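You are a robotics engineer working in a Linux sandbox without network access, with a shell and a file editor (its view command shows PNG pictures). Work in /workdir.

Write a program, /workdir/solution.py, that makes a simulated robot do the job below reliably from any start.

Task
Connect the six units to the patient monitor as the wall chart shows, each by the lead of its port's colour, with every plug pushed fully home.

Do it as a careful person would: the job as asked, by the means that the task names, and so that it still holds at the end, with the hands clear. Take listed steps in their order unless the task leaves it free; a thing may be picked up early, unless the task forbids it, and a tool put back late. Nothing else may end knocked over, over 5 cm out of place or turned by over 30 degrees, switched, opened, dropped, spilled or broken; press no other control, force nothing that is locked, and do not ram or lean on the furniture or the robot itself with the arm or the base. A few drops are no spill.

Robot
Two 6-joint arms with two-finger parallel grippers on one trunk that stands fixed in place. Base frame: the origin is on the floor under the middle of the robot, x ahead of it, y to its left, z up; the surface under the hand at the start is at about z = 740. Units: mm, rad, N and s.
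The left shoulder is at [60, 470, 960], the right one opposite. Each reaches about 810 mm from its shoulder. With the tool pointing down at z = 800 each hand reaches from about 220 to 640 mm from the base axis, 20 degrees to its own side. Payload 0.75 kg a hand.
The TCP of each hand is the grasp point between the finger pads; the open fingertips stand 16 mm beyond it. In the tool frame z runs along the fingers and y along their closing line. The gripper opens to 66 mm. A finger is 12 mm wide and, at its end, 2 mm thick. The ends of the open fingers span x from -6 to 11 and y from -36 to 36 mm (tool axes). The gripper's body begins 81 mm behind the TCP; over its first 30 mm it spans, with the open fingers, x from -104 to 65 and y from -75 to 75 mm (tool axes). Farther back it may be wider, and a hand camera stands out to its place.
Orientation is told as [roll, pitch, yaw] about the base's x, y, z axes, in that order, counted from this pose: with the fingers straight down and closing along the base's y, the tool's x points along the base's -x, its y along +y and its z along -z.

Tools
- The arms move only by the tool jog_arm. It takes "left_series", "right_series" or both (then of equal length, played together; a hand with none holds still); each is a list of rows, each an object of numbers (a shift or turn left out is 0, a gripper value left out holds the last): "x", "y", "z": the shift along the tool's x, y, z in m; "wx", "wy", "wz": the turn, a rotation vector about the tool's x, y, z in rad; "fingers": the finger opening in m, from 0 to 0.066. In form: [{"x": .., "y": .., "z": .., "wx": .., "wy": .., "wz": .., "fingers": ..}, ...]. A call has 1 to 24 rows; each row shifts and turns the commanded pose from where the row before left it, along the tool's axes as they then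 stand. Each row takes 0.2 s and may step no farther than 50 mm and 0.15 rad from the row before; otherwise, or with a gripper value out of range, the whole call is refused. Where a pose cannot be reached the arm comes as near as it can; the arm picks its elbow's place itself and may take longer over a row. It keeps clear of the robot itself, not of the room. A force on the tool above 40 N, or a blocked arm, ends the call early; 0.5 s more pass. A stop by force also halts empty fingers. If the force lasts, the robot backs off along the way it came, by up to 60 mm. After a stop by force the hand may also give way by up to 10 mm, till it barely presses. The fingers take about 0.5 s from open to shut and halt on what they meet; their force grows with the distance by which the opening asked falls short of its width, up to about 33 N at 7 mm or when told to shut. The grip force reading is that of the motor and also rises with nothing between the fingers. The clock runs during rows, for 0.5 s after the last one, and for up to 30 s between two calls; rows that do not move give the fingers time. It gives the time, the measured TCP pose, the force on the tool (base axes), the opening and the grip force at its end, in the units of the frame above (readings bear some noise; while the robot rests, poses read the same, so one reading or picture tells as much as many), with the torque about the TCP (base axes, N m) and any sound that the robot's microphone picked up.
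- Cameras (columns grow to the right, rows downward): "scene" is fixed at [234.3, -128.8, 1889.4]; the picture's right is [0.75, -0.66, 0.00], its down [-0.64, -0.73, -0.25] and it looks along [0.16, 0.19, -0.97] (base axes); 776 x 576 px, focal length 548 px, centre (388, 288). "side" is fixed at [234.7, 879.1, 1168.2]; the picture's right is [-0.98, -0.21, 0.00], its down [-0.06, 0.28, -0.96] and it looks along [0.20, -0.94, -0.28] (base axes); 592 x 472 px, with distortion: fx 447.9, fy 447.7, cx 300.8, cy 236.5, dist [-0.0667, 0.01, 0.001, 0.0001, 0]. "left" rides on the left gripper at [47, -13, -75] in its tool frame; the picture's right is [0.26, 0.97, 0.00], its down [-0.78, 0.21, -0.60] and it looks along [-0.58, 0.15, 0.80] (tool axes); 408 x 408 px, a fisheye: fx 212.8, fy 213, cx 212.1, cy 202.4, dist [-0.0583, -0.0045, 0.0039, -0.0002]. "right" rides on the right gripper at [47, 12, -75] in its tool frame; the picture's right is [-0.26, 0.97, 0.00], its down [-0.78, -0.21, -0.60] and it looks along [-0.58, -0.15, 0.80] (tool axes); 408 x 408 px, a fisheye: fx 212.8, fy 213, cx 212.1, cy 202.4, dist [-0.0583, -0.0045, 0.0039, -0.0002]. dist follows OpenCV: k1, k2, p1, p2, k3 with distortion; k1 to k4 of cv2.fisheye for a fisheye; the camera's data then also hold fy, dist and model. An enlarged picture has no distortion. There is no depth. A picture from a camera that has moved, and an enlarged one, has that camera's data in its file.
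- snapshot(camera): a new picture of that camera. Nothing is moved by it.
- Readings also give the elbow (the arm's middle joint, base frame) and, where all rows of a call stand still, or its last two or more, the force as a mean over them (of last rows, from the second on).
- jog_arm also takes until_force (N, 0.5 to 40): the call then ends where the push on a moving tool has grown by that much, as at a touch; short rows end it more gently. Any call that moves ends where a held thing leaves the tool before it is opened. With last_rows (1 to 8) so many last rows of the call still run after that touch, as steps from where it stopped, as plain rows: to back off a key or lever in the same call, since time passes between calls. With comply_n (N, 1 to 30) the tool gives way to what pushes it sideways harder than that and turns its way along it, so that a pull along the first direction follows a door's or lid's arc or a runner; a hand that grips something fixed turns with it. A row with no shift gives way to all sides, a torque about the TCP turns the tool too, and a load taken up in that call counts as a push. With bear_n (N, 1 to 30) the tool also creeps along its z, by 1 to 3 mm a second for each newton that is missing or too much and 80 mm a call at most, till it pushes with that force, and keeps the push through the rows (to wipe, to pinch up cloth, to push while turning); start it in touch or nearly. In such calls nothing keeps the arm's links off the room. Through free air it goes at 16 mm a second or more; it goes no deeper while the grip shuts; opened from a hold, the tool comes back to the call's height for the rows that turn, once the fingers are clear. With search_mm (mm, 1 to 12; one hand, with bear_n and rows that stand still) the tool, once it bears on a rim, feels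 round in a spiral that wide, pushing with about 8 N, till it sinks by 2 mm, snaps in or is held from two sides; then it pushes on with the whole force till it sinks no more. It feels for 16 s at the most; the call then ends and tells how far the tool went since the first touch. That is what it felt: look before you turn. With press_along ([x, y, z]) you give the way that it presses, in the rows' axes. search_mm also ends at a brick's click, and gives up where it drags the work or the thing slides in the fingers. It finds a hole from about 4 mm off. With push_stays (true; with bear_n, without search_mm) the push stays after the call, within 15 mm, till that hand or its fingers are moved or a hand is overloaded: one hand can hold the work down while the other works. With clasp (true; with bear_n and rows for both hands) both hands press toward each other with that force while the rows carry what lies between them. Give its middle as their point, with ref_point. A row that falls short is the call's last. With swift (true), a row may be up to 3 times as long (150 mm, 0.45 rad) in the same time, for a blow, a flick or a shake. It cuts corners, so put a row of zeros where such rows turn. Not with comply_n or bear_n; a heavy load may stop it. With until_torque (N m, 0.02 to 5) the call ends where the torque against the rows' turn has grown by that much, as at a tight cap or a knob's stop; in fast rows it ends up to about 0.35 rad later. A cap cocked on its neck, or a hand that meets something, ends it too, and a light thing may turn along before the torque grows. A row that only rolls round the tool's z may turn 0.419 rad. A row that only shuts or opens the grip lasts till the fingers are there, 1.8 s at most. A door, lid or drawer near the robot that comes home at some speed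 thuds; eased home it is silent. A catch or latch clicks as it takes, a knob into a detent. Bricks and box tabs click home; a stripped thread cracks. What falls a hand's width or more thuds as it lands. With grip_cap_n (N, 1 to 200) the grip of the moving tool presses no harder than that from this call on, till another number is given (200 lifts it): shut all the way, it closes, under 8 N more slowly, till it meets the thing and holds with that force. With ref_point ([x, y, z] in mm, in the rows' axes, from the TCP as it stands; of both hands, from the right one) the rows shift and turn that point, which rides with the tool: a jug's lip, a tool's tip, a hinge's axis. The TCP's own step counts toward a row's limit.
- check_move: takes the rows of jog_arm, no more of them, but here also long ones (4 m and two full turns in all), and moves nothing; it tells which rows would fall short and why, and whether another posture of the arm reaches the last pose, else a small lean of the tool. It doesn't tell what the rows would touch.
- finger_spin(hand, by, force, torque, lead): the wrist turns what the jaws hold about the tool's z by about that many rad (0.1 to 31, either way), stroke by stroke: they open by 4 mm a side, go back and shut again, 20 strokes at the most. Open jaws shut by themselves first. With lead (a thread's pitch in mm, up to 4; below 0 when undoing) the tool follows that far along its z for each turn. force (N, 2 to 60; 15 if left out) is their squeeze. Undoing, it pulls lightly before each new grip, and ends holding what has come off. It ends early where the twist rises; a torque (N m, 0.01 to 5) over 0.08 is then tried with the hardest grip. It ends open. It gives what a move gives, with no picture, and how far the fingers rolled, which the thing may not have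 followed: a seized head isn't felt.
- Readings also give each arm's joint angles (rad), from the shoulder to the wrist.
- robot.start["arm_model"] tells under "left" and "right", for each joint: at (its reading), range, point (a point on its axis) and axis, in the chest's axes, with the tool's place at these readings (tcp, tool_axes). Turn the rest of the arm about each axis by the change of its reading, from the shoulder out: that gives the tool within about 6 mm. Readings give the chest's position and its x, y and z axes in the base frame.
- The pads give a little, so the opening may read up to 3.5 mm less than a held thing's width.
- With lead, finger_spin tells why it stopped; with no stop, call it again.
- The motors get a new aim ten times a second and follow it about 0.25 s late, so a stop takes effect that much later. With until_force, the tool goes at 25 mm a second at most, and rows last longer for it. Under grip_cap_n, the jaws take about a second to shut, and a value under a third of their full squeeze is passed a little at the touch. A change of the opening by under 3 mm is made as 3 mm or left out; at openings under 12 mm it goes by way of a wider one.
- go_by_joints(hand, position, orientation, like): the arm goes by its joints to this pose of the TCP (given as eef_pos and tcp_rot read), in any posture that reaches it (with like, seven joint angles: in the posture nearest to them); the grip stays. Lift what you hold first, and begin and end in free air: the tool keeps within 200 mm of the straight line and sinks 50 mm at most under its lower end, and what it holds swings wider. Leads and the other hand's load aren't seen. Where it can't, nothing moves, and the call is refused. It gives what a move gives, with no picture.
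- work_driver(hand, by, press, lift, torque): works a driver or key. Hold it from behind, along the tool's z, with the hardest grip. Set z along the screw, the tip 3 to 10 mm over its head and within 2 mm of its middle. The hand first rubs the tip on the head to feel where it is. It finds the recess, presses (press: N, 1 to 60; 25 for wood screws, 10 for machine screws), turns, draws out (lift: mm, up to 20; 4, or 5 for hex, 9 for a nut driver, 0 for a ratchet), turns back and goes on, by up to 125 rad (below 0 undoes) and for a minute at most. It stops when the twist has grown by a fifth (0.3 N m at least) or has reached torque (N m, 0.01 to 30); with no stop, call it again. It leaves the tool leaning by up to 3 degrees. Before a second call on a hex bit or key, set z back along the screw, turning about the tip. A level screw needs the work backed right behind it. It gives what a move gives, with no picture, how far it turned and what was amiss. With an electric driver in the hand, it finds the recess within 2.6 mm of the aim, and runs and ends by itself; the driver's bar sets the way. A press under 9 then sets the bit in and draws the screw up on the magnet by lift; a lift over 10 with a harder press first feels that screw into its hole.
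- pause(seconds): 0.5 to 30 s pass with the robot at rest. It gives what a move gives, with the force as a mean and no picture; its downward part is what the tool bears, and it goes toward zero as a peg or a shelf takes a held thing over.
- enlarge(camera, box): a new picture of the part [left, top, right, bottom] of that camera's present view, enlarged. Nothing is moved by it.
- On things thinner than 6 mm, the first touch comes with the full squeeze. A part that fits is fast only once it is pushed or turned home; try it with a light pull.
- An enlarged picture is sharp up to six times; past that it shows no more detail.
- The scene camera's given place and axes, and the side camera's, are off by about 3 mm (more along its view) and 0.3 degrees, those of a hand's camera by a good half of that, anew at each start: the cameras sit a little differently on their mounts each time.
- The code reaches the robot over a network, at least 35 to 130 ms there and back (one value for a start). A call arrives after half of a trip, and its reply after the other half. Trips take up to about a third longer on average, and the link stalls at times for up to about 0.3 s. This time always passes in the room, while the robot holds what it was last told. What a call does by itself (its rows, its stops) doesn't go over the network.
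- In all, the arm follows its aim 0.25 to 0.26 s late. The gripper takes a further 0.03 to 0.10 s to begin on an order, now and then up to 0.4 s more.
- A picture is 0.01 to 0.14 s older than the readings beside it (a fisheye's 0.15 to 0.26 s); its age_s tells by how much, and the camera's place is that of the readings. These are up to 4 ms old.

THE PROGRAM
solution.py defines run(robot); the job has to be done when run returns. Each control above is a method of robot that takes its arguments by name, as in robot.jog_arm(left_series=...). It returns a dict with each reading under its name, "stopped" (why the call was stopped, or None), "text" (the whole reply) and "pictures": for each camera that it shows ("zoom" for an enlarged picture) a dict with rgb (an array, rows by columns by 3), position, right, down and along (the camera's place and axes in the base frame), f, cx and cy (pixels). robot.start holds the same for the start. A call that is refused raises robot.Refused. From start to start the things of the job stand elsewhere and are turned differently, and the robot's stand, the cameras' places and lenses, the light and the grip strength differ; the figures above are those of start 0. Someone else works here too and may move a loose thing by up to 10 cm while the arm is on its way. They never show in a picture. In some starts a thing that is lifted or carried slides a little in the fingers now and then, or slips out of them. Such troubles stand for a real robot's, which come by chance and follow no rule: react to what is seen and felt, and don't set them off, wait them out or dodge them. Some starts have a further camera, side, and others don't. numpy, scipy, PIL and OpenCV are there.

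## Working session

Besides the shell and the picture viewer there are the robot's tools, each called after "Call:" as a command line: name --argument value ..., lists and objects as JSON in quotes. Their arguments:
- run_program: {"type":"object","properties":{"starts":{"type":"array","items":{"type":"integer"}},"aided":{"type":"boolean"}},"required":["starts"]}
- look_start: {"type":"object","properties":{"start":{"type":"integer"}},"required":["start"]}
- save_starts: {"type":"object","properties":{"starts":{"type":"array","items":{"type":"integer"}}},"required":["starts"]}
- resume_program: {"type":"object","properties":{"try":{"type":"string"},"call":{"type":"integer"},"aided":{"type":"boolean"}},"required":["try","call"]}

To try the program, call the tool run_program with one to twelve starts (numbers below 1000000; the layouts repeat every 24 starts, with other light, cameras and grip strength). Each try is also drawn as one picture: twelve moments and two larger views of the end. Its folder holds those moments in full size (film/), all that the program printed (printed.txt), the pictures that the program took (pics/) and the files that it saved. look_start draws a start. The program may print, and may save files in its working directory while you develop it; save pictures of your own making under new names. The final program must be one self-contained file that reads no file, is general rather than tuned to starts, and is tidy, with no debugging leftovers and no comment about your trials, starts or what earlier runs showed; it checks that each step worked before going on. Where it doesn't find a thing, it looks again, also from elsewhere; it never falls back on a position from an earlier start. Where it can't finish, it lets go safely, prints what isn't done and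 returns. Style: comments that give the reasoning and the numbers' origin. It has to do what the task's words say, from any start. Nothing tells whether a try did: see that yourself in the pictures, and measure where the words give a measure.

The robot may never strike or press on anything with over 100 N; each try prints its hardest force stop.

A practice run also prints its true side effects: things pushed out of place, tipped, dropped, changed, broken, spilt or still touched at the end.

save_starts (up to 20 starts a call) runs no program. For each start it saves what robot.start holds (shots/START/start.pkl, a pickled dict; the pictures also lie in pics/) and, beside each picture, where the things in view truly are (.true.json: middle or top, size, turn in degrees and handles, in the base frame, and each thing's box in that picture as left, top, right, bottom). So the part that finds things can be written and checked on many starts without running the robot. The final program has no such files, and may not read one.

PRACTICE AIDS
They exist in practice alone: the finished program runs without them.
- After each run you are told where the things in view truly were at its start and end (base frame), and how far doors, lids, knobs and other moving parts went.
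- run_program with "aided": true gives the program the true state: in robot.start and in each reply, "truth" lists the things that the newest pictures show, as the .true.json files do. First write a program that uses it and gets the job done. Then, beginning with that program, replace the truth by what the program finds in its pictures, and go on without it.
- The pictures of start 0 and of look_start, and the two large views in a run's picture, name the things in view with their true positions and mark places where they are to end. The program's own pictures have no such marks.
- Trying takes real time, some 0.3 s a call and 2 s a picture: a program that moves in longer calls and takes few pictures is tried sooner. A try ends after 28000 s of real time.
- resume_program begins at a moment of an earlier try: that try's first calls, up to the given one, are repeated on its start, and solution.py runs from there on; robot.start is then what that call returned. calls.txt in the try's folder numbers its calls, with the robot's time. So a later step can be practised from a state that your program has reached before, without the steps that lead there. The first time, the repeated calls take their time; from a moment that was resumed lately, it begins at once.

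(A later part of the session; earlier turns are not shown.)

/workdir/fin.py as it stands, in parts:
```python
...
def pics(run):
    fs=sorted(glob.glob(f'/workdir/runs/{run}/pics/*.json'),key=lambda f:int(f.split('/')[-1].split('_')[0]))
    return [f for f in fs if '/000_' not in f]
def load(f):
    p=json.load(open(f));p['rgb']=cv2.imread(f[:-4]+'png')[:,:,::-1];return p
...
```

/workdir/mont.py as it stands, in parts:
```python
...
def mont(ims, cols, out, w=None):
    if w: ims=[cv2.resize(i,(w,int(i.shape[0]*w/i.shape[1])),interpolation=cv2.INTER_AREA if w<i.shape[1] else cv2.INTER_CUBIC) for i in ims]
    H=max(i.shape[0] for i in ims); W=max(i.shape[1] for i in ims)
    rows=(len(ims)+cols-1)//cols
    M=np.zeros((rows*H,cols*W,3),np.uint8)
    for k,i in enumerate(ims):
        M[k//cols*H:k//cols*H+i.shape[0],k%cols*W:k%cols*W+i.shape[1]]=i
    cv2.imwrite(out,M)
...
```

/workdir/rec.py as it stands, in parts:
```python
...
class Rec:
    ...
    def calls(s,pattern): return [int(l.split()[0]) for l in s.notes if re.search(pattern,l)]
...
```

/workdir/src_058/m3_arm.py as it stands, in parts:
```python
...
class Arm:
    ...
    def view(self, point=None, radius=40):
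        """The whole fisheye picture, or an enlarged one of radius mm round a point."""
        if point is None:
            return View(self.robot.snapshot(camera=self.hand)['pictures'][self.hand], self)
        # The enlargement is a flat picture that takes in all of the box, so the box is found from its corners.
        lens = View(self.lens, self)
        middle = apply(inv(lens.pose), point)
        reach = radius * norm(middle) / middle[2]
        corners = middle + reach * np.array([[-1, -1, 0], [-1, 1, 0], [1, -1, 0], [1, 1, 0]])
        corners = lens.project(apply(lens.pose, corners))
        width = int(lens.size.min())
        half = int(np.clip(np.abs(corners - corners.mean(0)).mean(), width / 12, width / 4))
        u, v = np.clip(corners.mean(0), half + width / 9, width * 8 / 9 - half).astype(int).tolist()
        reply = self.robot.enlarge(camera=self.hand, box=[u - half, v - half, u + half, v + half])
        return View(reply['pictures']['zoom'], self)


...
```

View /workdir/v/a.png

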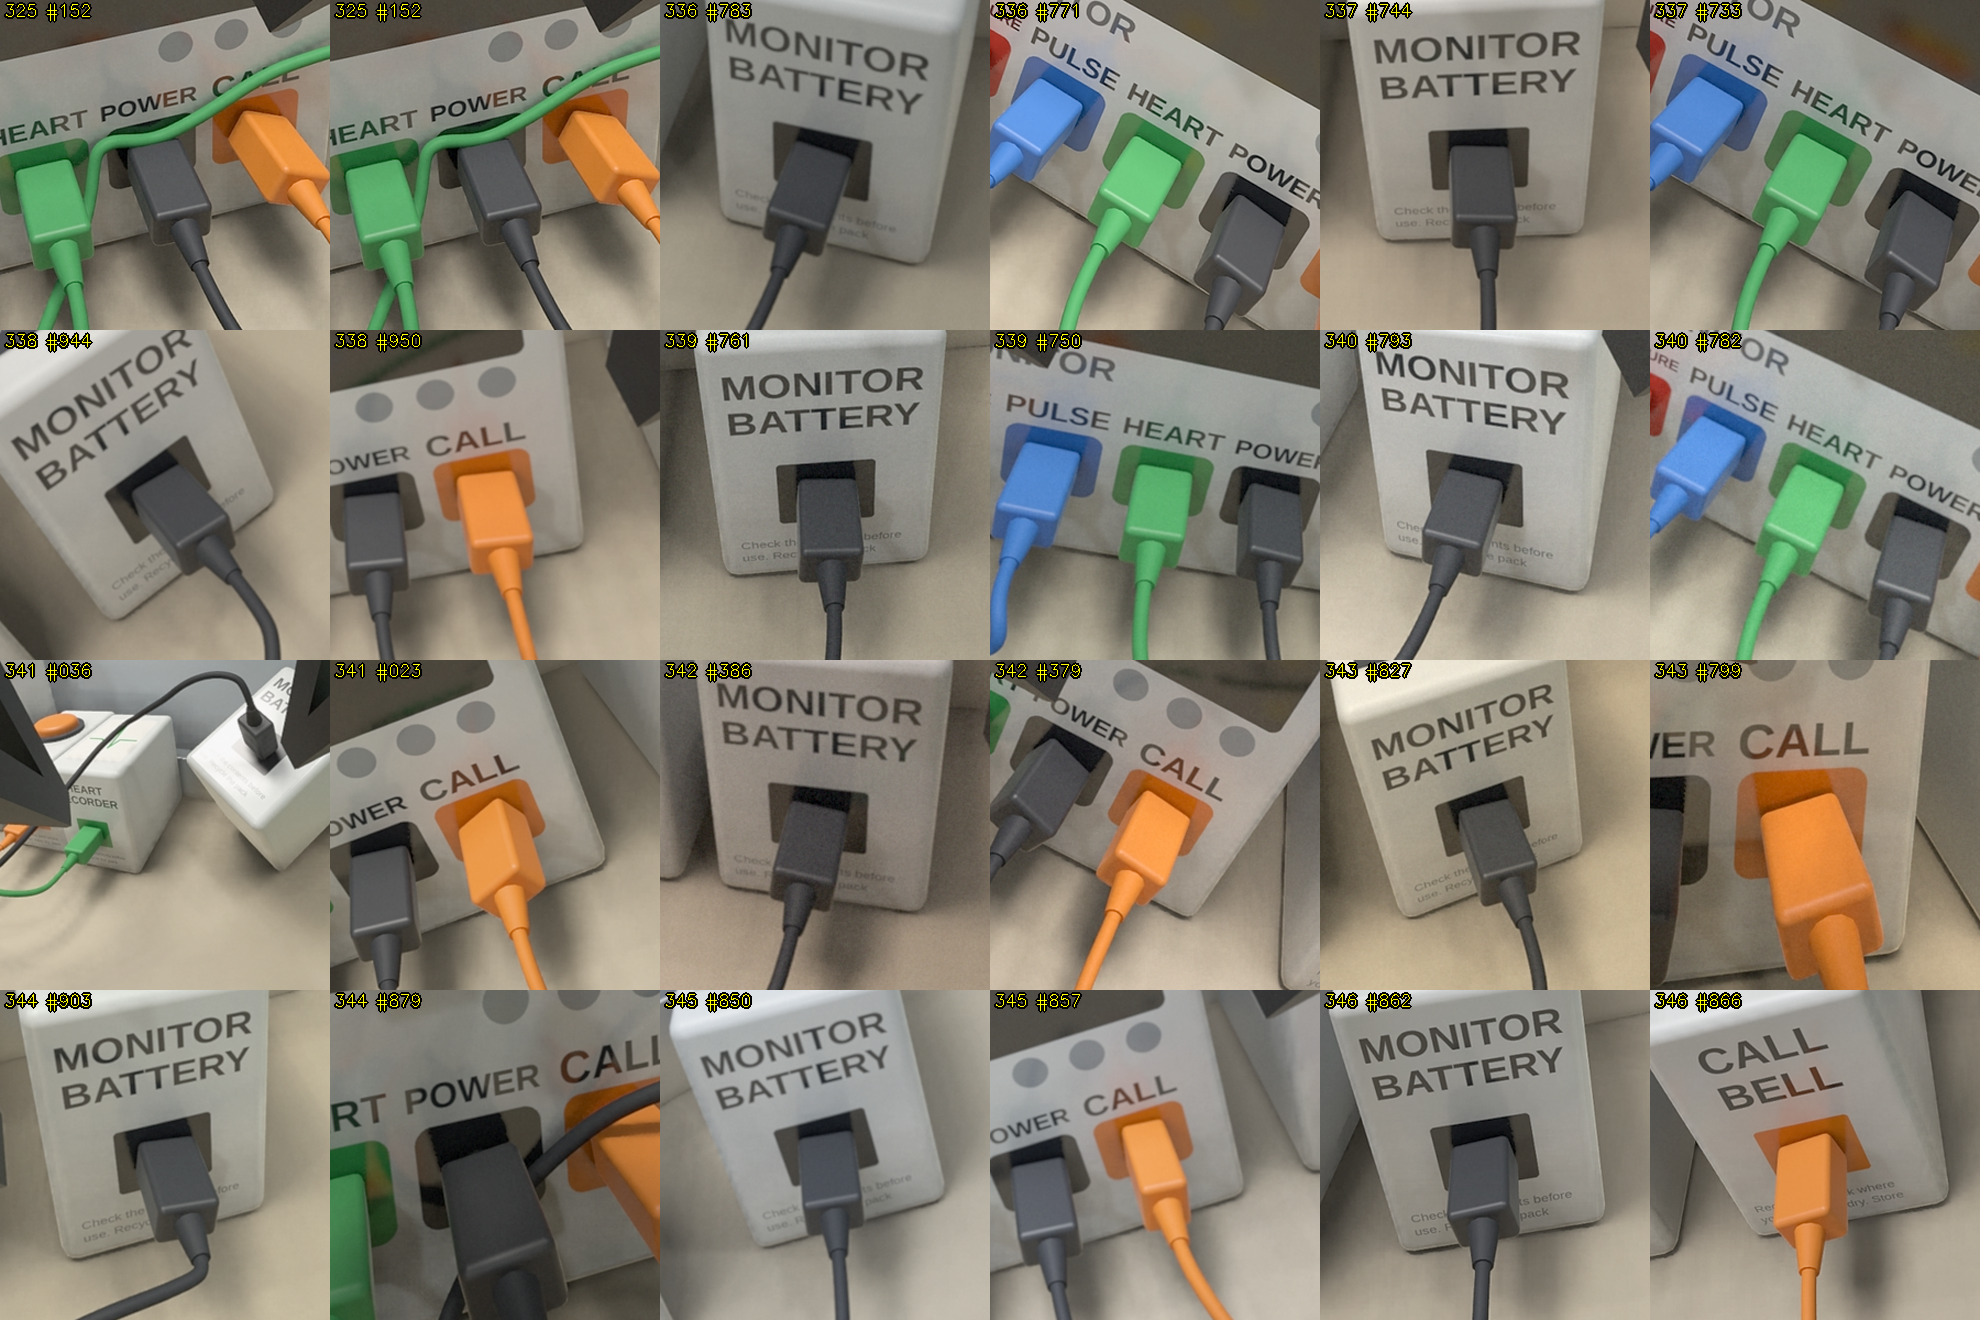

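View /workdir/runs/059_start341/film.png

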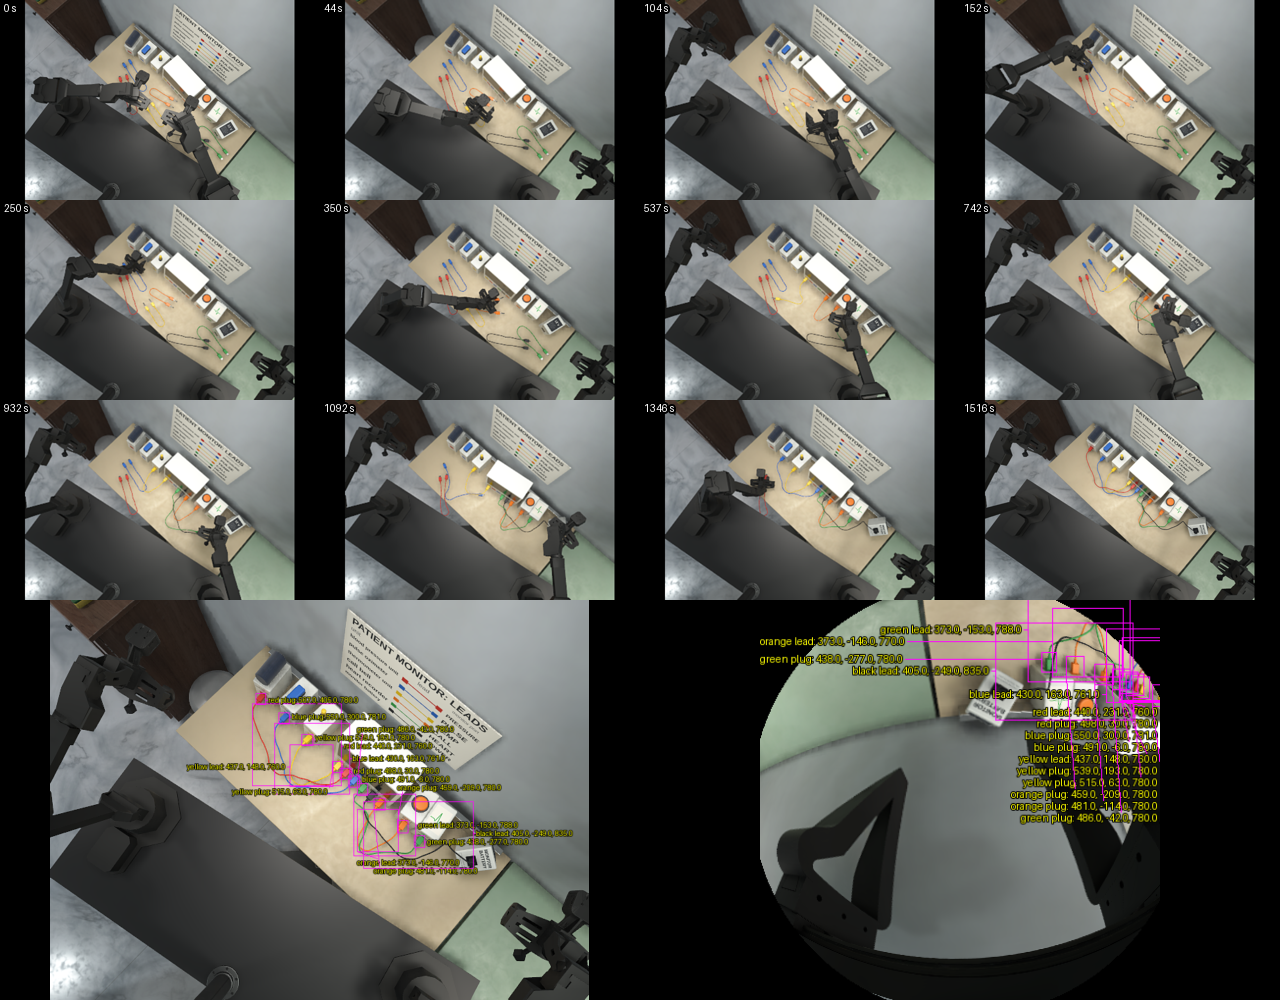

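```bash
cd /workdir && awk '$2>925 && $2<1100 {printf "%s:%s:%s ", $1,$2,substr($4,1,3)}' runs/059_start341/calls.txt; echo; cat > seq.py <<'E'
"""seq.py RUN t0 t1 [cols] [w]: the program's pictures between two robot times"""
from fin import *
run,t0,t1=sys.argv[1],float(sys.argv[2]),float(sys.argv[3]);w=int(sys.argv[5]) if len(sys.argv)>5 else 300
cs=[l.split() for l in open(f'runs/{run}/calls.txt')];cs=[c for c in cs if c[3] in('enlarge','snapshot')]
fs=pics(run);assert len(cs)==len(fs),(len(cs),len(fs));ims=[]
for c,f in zip(cs,fs):
    if t0<=float(c[1])<=t1:
        p=load(f);im=cv2.resize((255*(p['rgb'][::-1,::-1,::-1]/255.)**.7).astype(np.uint8),(w,w),interpolation=cv2.INTER_AREA)
        t=f'{c[0]} {c[1]}s {np.round(p["position"]).astype(int)}';cv2.putText(im,t,(4,14),0,.42,(0,0,0),3);cv2.putText(im,t,(4,14),0,.42,(0,255,255),1);ims.append(im)
mont(ims,int(sys.argv[4]) if len(sys.argv)>4 else 6,'v/a.png')
E
OMP_NUM_THREADS=1 python3 seq.py 059_start341 935 1100 6 320
```

```text
586:929.1:jog 587:931.9:jog 588:931.9:enl 589:933.7:jog 590:933.8:sna 591:934.2:enl 592:939.0:jog 593:939.0:sna 594:939.5:enl 595:946.3:jog 596:946.3:enl 597:947.9:jog 598:948.0:enl 599:948.8:go_ 600:950.6:jog 601:952.3:jog 602:956.7:jog 603:956.7:enl 604:957.4:enl 605:959.4:jog 606:960.2:go_ 607:961.0:go_ 608:961.7:go_ 609:962.5:go_ 610:963.2:go_ 611:964.0:go_ 612:964.8:go_ 613:965.5:go_ 614:966.3:go_ 615:967.1:go_ 616:967.8:go_ 617:968.6:go_ 618:969.4:go_ 619:970.2:go_ 620:971.6:jog 621:973.4:jog 622:977.2:jog 623:979.7:jog 624:982.5:jog 625:982.5:enl 626:984.6:jog 627:984.6:sna 628:985.1:enl 629:990.3:jog 630:990.3:enl 631:992.1:jog 632:992.2:enl 633:993.0:go_ 634:994.6:jog 635:996.1:jog 636:999.9:jog 637:1001.6:jog 638:1002.4:go_ 639:1003.7:jog 640:1010.5:jog 641:1011.8:jog 642:1012.6:go_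 643:1014.1:jog 644:1015.9:jog 645:1019.3:jog 646:1019.3:enl 647:1022.1:jog 648:1022.1:enl 649:1028.8:jog 650:1032.2:jog 651:1032.2:enl 652:1036.8:jog 653:1036.8:enl 654:1041.6:jog 655:1041.6:enl 656:1045.5:jog 657:1045.6:enl 658:1052.1:jog 659:1052.2:enl 660:1058.4:jog 661:1058.4:enl 662:1060.3:jog 663:1061.5:jog 664:1062.3:go_ 665:1063.0:go_ 666:1063.8:go_ 667:1064.6:go_ 668:1065.4:go_ 669:1066.2:go_ 670:1066.9:go_ 671:1067.7:go_ 672:1068.5:go_ 673:1069.2:go_ 674:1070.0:go_ 675:1070.8:go_ 676:1071.5:go_ 677:1072.3:go_ 678:1073.2:go_ 679:1074.5:jog 680:1076.9:jog 681:1077.0:enl 682:1079.2:jog 683:1080.2:jog 684:1081.0:go_ 685:1081.7:go_ 686:1082.5:go_ 687:1083.3:go_ 688:1084.1:go_ 689:1084.9:go_ 690:1085.6:go_ 691:1086.5:go_ 692:1087.8:jog 693:1091.8:jog 694:1094.9:jog 695:1097.7:jog 696:1097.7:enl 697:1099.5:jog 698:1099.6:sna 
```

View /workdir/v/a.png

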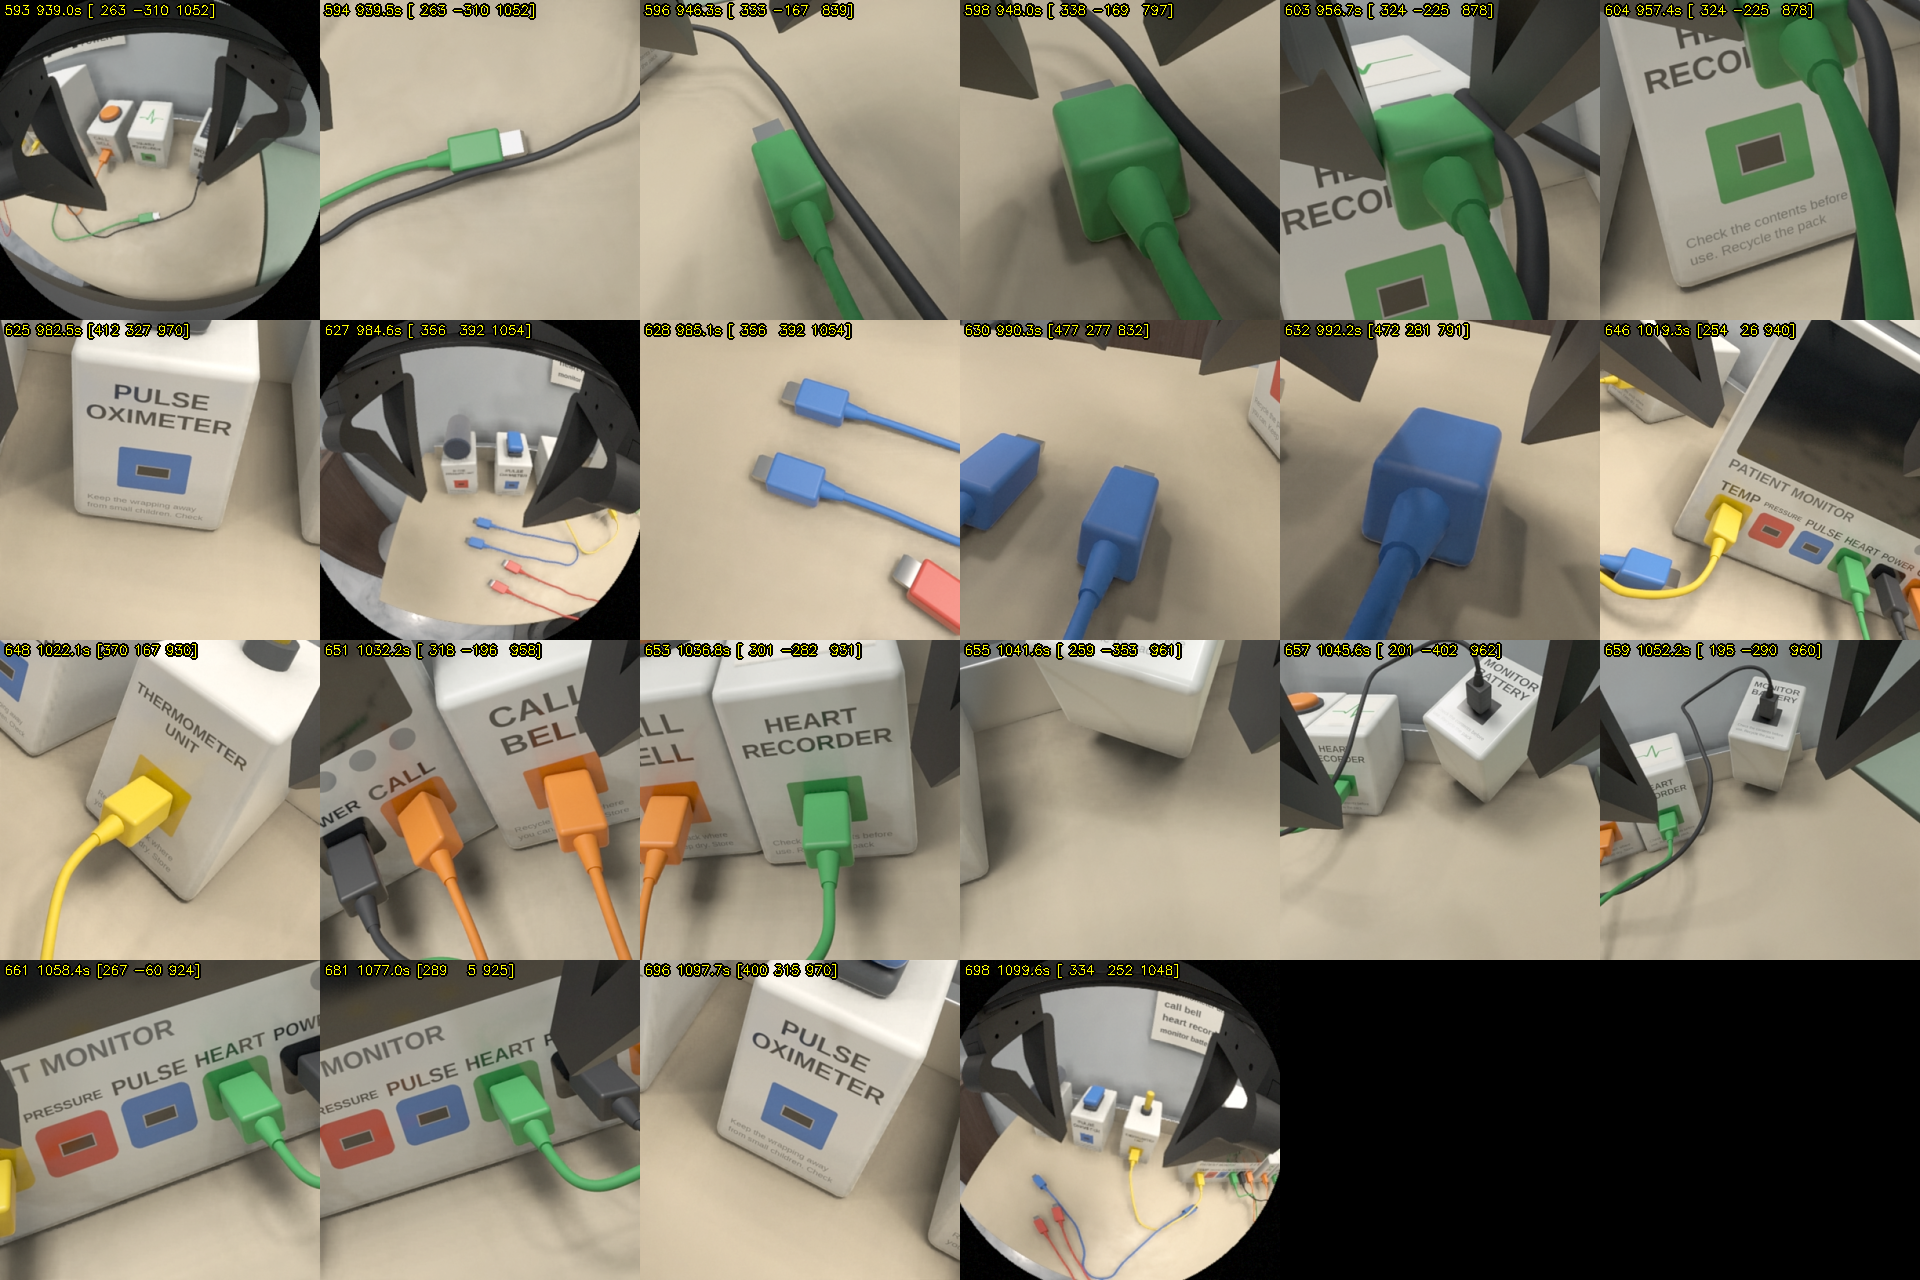

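```bash
cd /workdir && export OMP_NUM_THREADS=1; python3 seq.py 059_start325 1500 1615 6 320 && cp v/a.png v/b1.png; python3 seq.py 059_start344 1315 1355 6 320 && cp v/a.png v/b2.png;  python3 seq.py 059_start346 1312 1335 6 320 && cp v/a.png v/b3.png; python3 -c "
import cv2,numpy as np
cv2.imwrite('v/a.png',np.vstack([cv2.imread(f'v/b{i}.png')[:640 if i==1 else 320] for i in (1,2,3)]))"; grep -n "def under_cables" -B22 -A12 src/m6_ways.py
```

```text
121-        return upright([*self.bench[:2, 3], self.table + BODY[2]], yaw_of(self.bench))
122-
123-    def side(self, colour):
124-        return np.sign(self.devices[colour][1, 3] - self.bench[1, 3])
125-
126-    def outward(self, colour, T):
127-        """How far a place lies from the monitor's middle, towards the side of a lead's unit."""
128-        return self.side(colour) * apply(inv(self.bench), T[:3, 3])[1]
129-
130-    def heading(self, colour, plug):
131-        """How far a plug is turned from the ports. A lead starts out pointing to its unit's side, so a plug that points
132-        at the robot is taken to have come round by that side; turned on instead of back, it would twist its lead."""
133-        return self.side(colour) + wrap(yaw_of(plug) - yaw_of(self.bench) - self.side(colour))
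134-
135-    def arc(self, colour):
136-        """The corners of the area over which a connected lead hangs."""
137-        depth = 150 if colour in SHORT else 130
138-        return [apply(self.port(colour, name), [x, 0, 0]) for name in (colour, 'monitor') for x in (0, -depth)]
139-
140-    def arcs(self):
141-        return [self.arc(colour) for colour in self.colours if len(self.seats(colour)) == 2]
142-
143:    def under_cables(self, P, width):
144-        """Whether points lie under the cable of a plug that is in: it stands out straight, in the air, for 110 mm."""
145-        return np.any([np.zeros(P.shape[:-1])] + [(np.abs(apply(inv(along(T, -40)), P)) < [55, width, 99]).all(-1)
146-                                                  for T in self.seats()], 0)
147-
148-    def off_table(self, view, P):
149-        """Points that cannot show a loose plug: behind a device or a plug that is in, beyond the devices, past the
150-        table's ends, or under the robot's stand."""
151-        x, y, _ = np.moveaxis(apply(inv(self.floor()), P), -1, 0)
152-        return (self.hidden(view, P) | self.behind_seats(view, P) | (x > 40) | (np.abs(y) > 538)
153-                | (crosses_box(apply(STAND[0], view.eye), apply(STAND[0], P), [0, 0, 0], STAND[1]) < 1))
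154-
155-    def overlook(self, y, near=False):
```

View /workdir/v/a.png

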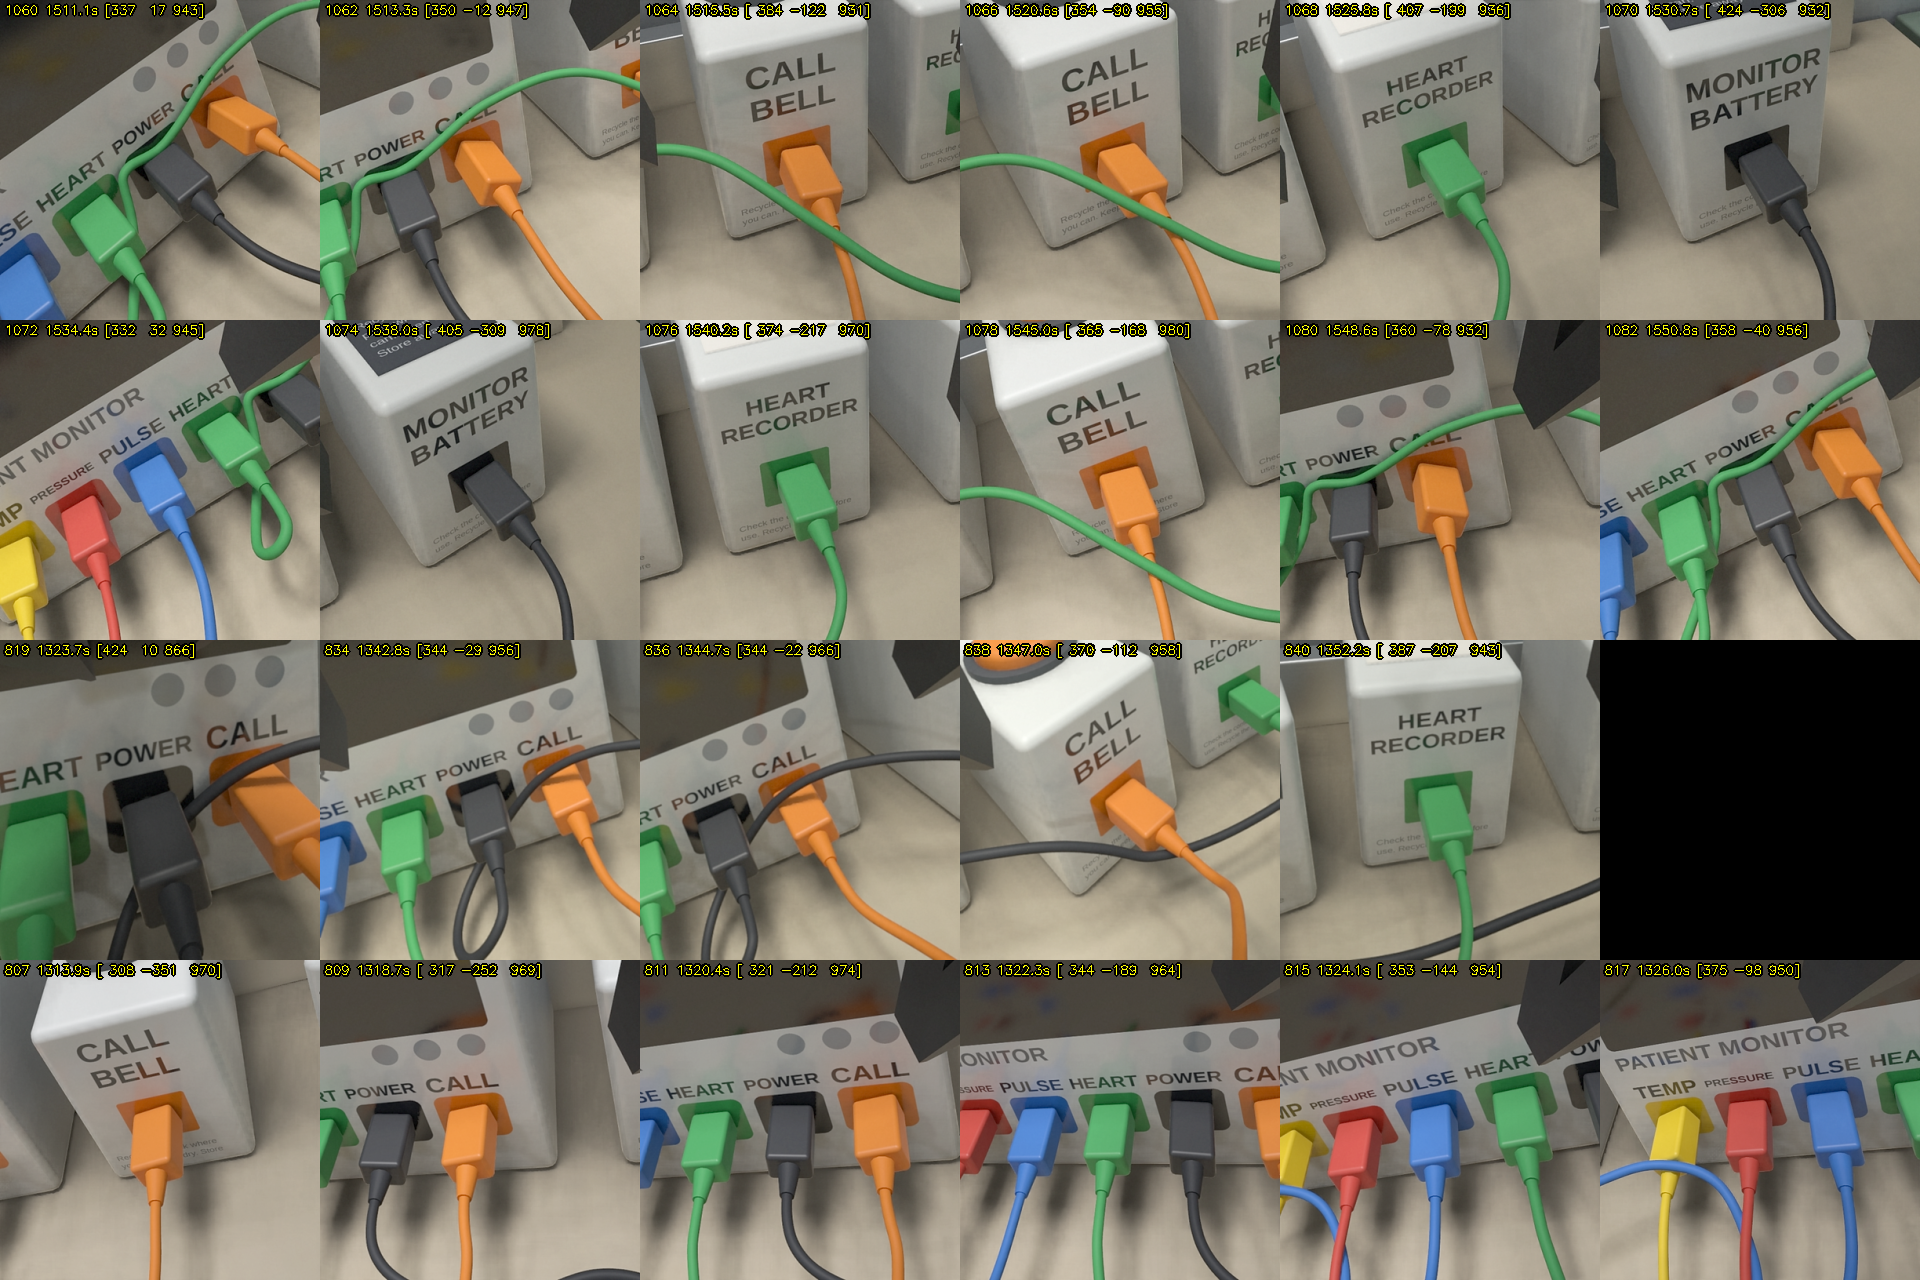

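```bash
cd /workdir && ls && wc -l solution.py src/*.py
```

```text
an.py
an2.py
an3.py
arm.py
ba.py
base.py
build.py
dbg.py
e.py
e_.py
ed.py
endv.py
ev.sh
exp
expbase.py
fin.py
g1.py
lay.py
mo.py
mont.py
ms.py
near.py
ns.sh
nt.sh
old
pics
plan_view.py
plot.py
push17.pkl
pv.py
rec.py
replay.py
runs
seq.py
shots
show.py
solution.py
solution_056_final.py
solution_058_final.py
src
src_030
src_033
src_036
src_039
src_040
src_041
src_042
src_043
src_046
src_047
src_050
src_053
src_054
src_055
src_056
src_058
start0
strip.py
surveys.py
sv.py
t1.py
t10.py
t11.py
t12.py
t13.py
t14.py
t15.py
t16.py
t17.py
t18.py
t19.py
t2.py
t20.py
t21.py
t22.py
t23.py
t24.py
t25.py
t26.py
t27.py
t28.py
t29.py
t3.py
t30.py
t31.py
t32.py
t33.py
t34.py
t35.py
t36.py
t37.py
t38.py
t39.py
t4.py
t40.py
t41.py
t42.py
t43.py
t44.py
t45.py
t46.py
t47.py
t48.py
t49.py
t5.py
t50.py
t51.py
t52.py
t53.py
t54.py
t55.py
t56.py
t57.py
t58.py
t59.py
t6.py
t60.py
t61.py
t62.py
t63.py
t64.py
t65.py
t66.py
t67.py
t68.py
t7.py
t70.py
t71.py
t72.py
t73.py
t74.py
t75.py
t8.py
t9.py
tab.py
tr.py
v
vis.py
z1.py
z2.py
z3.py
z4.py
z5.py
  2564 solution.py
   195 src/m1_geom.py
   483 src/m2_vision.py
   250 src/m3_arm.py
   143 src/m4_room.py
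   317 src/m5_scene.py
   538 src/m6_ways.py
   683 src/m7_job.py
  5173 total
```

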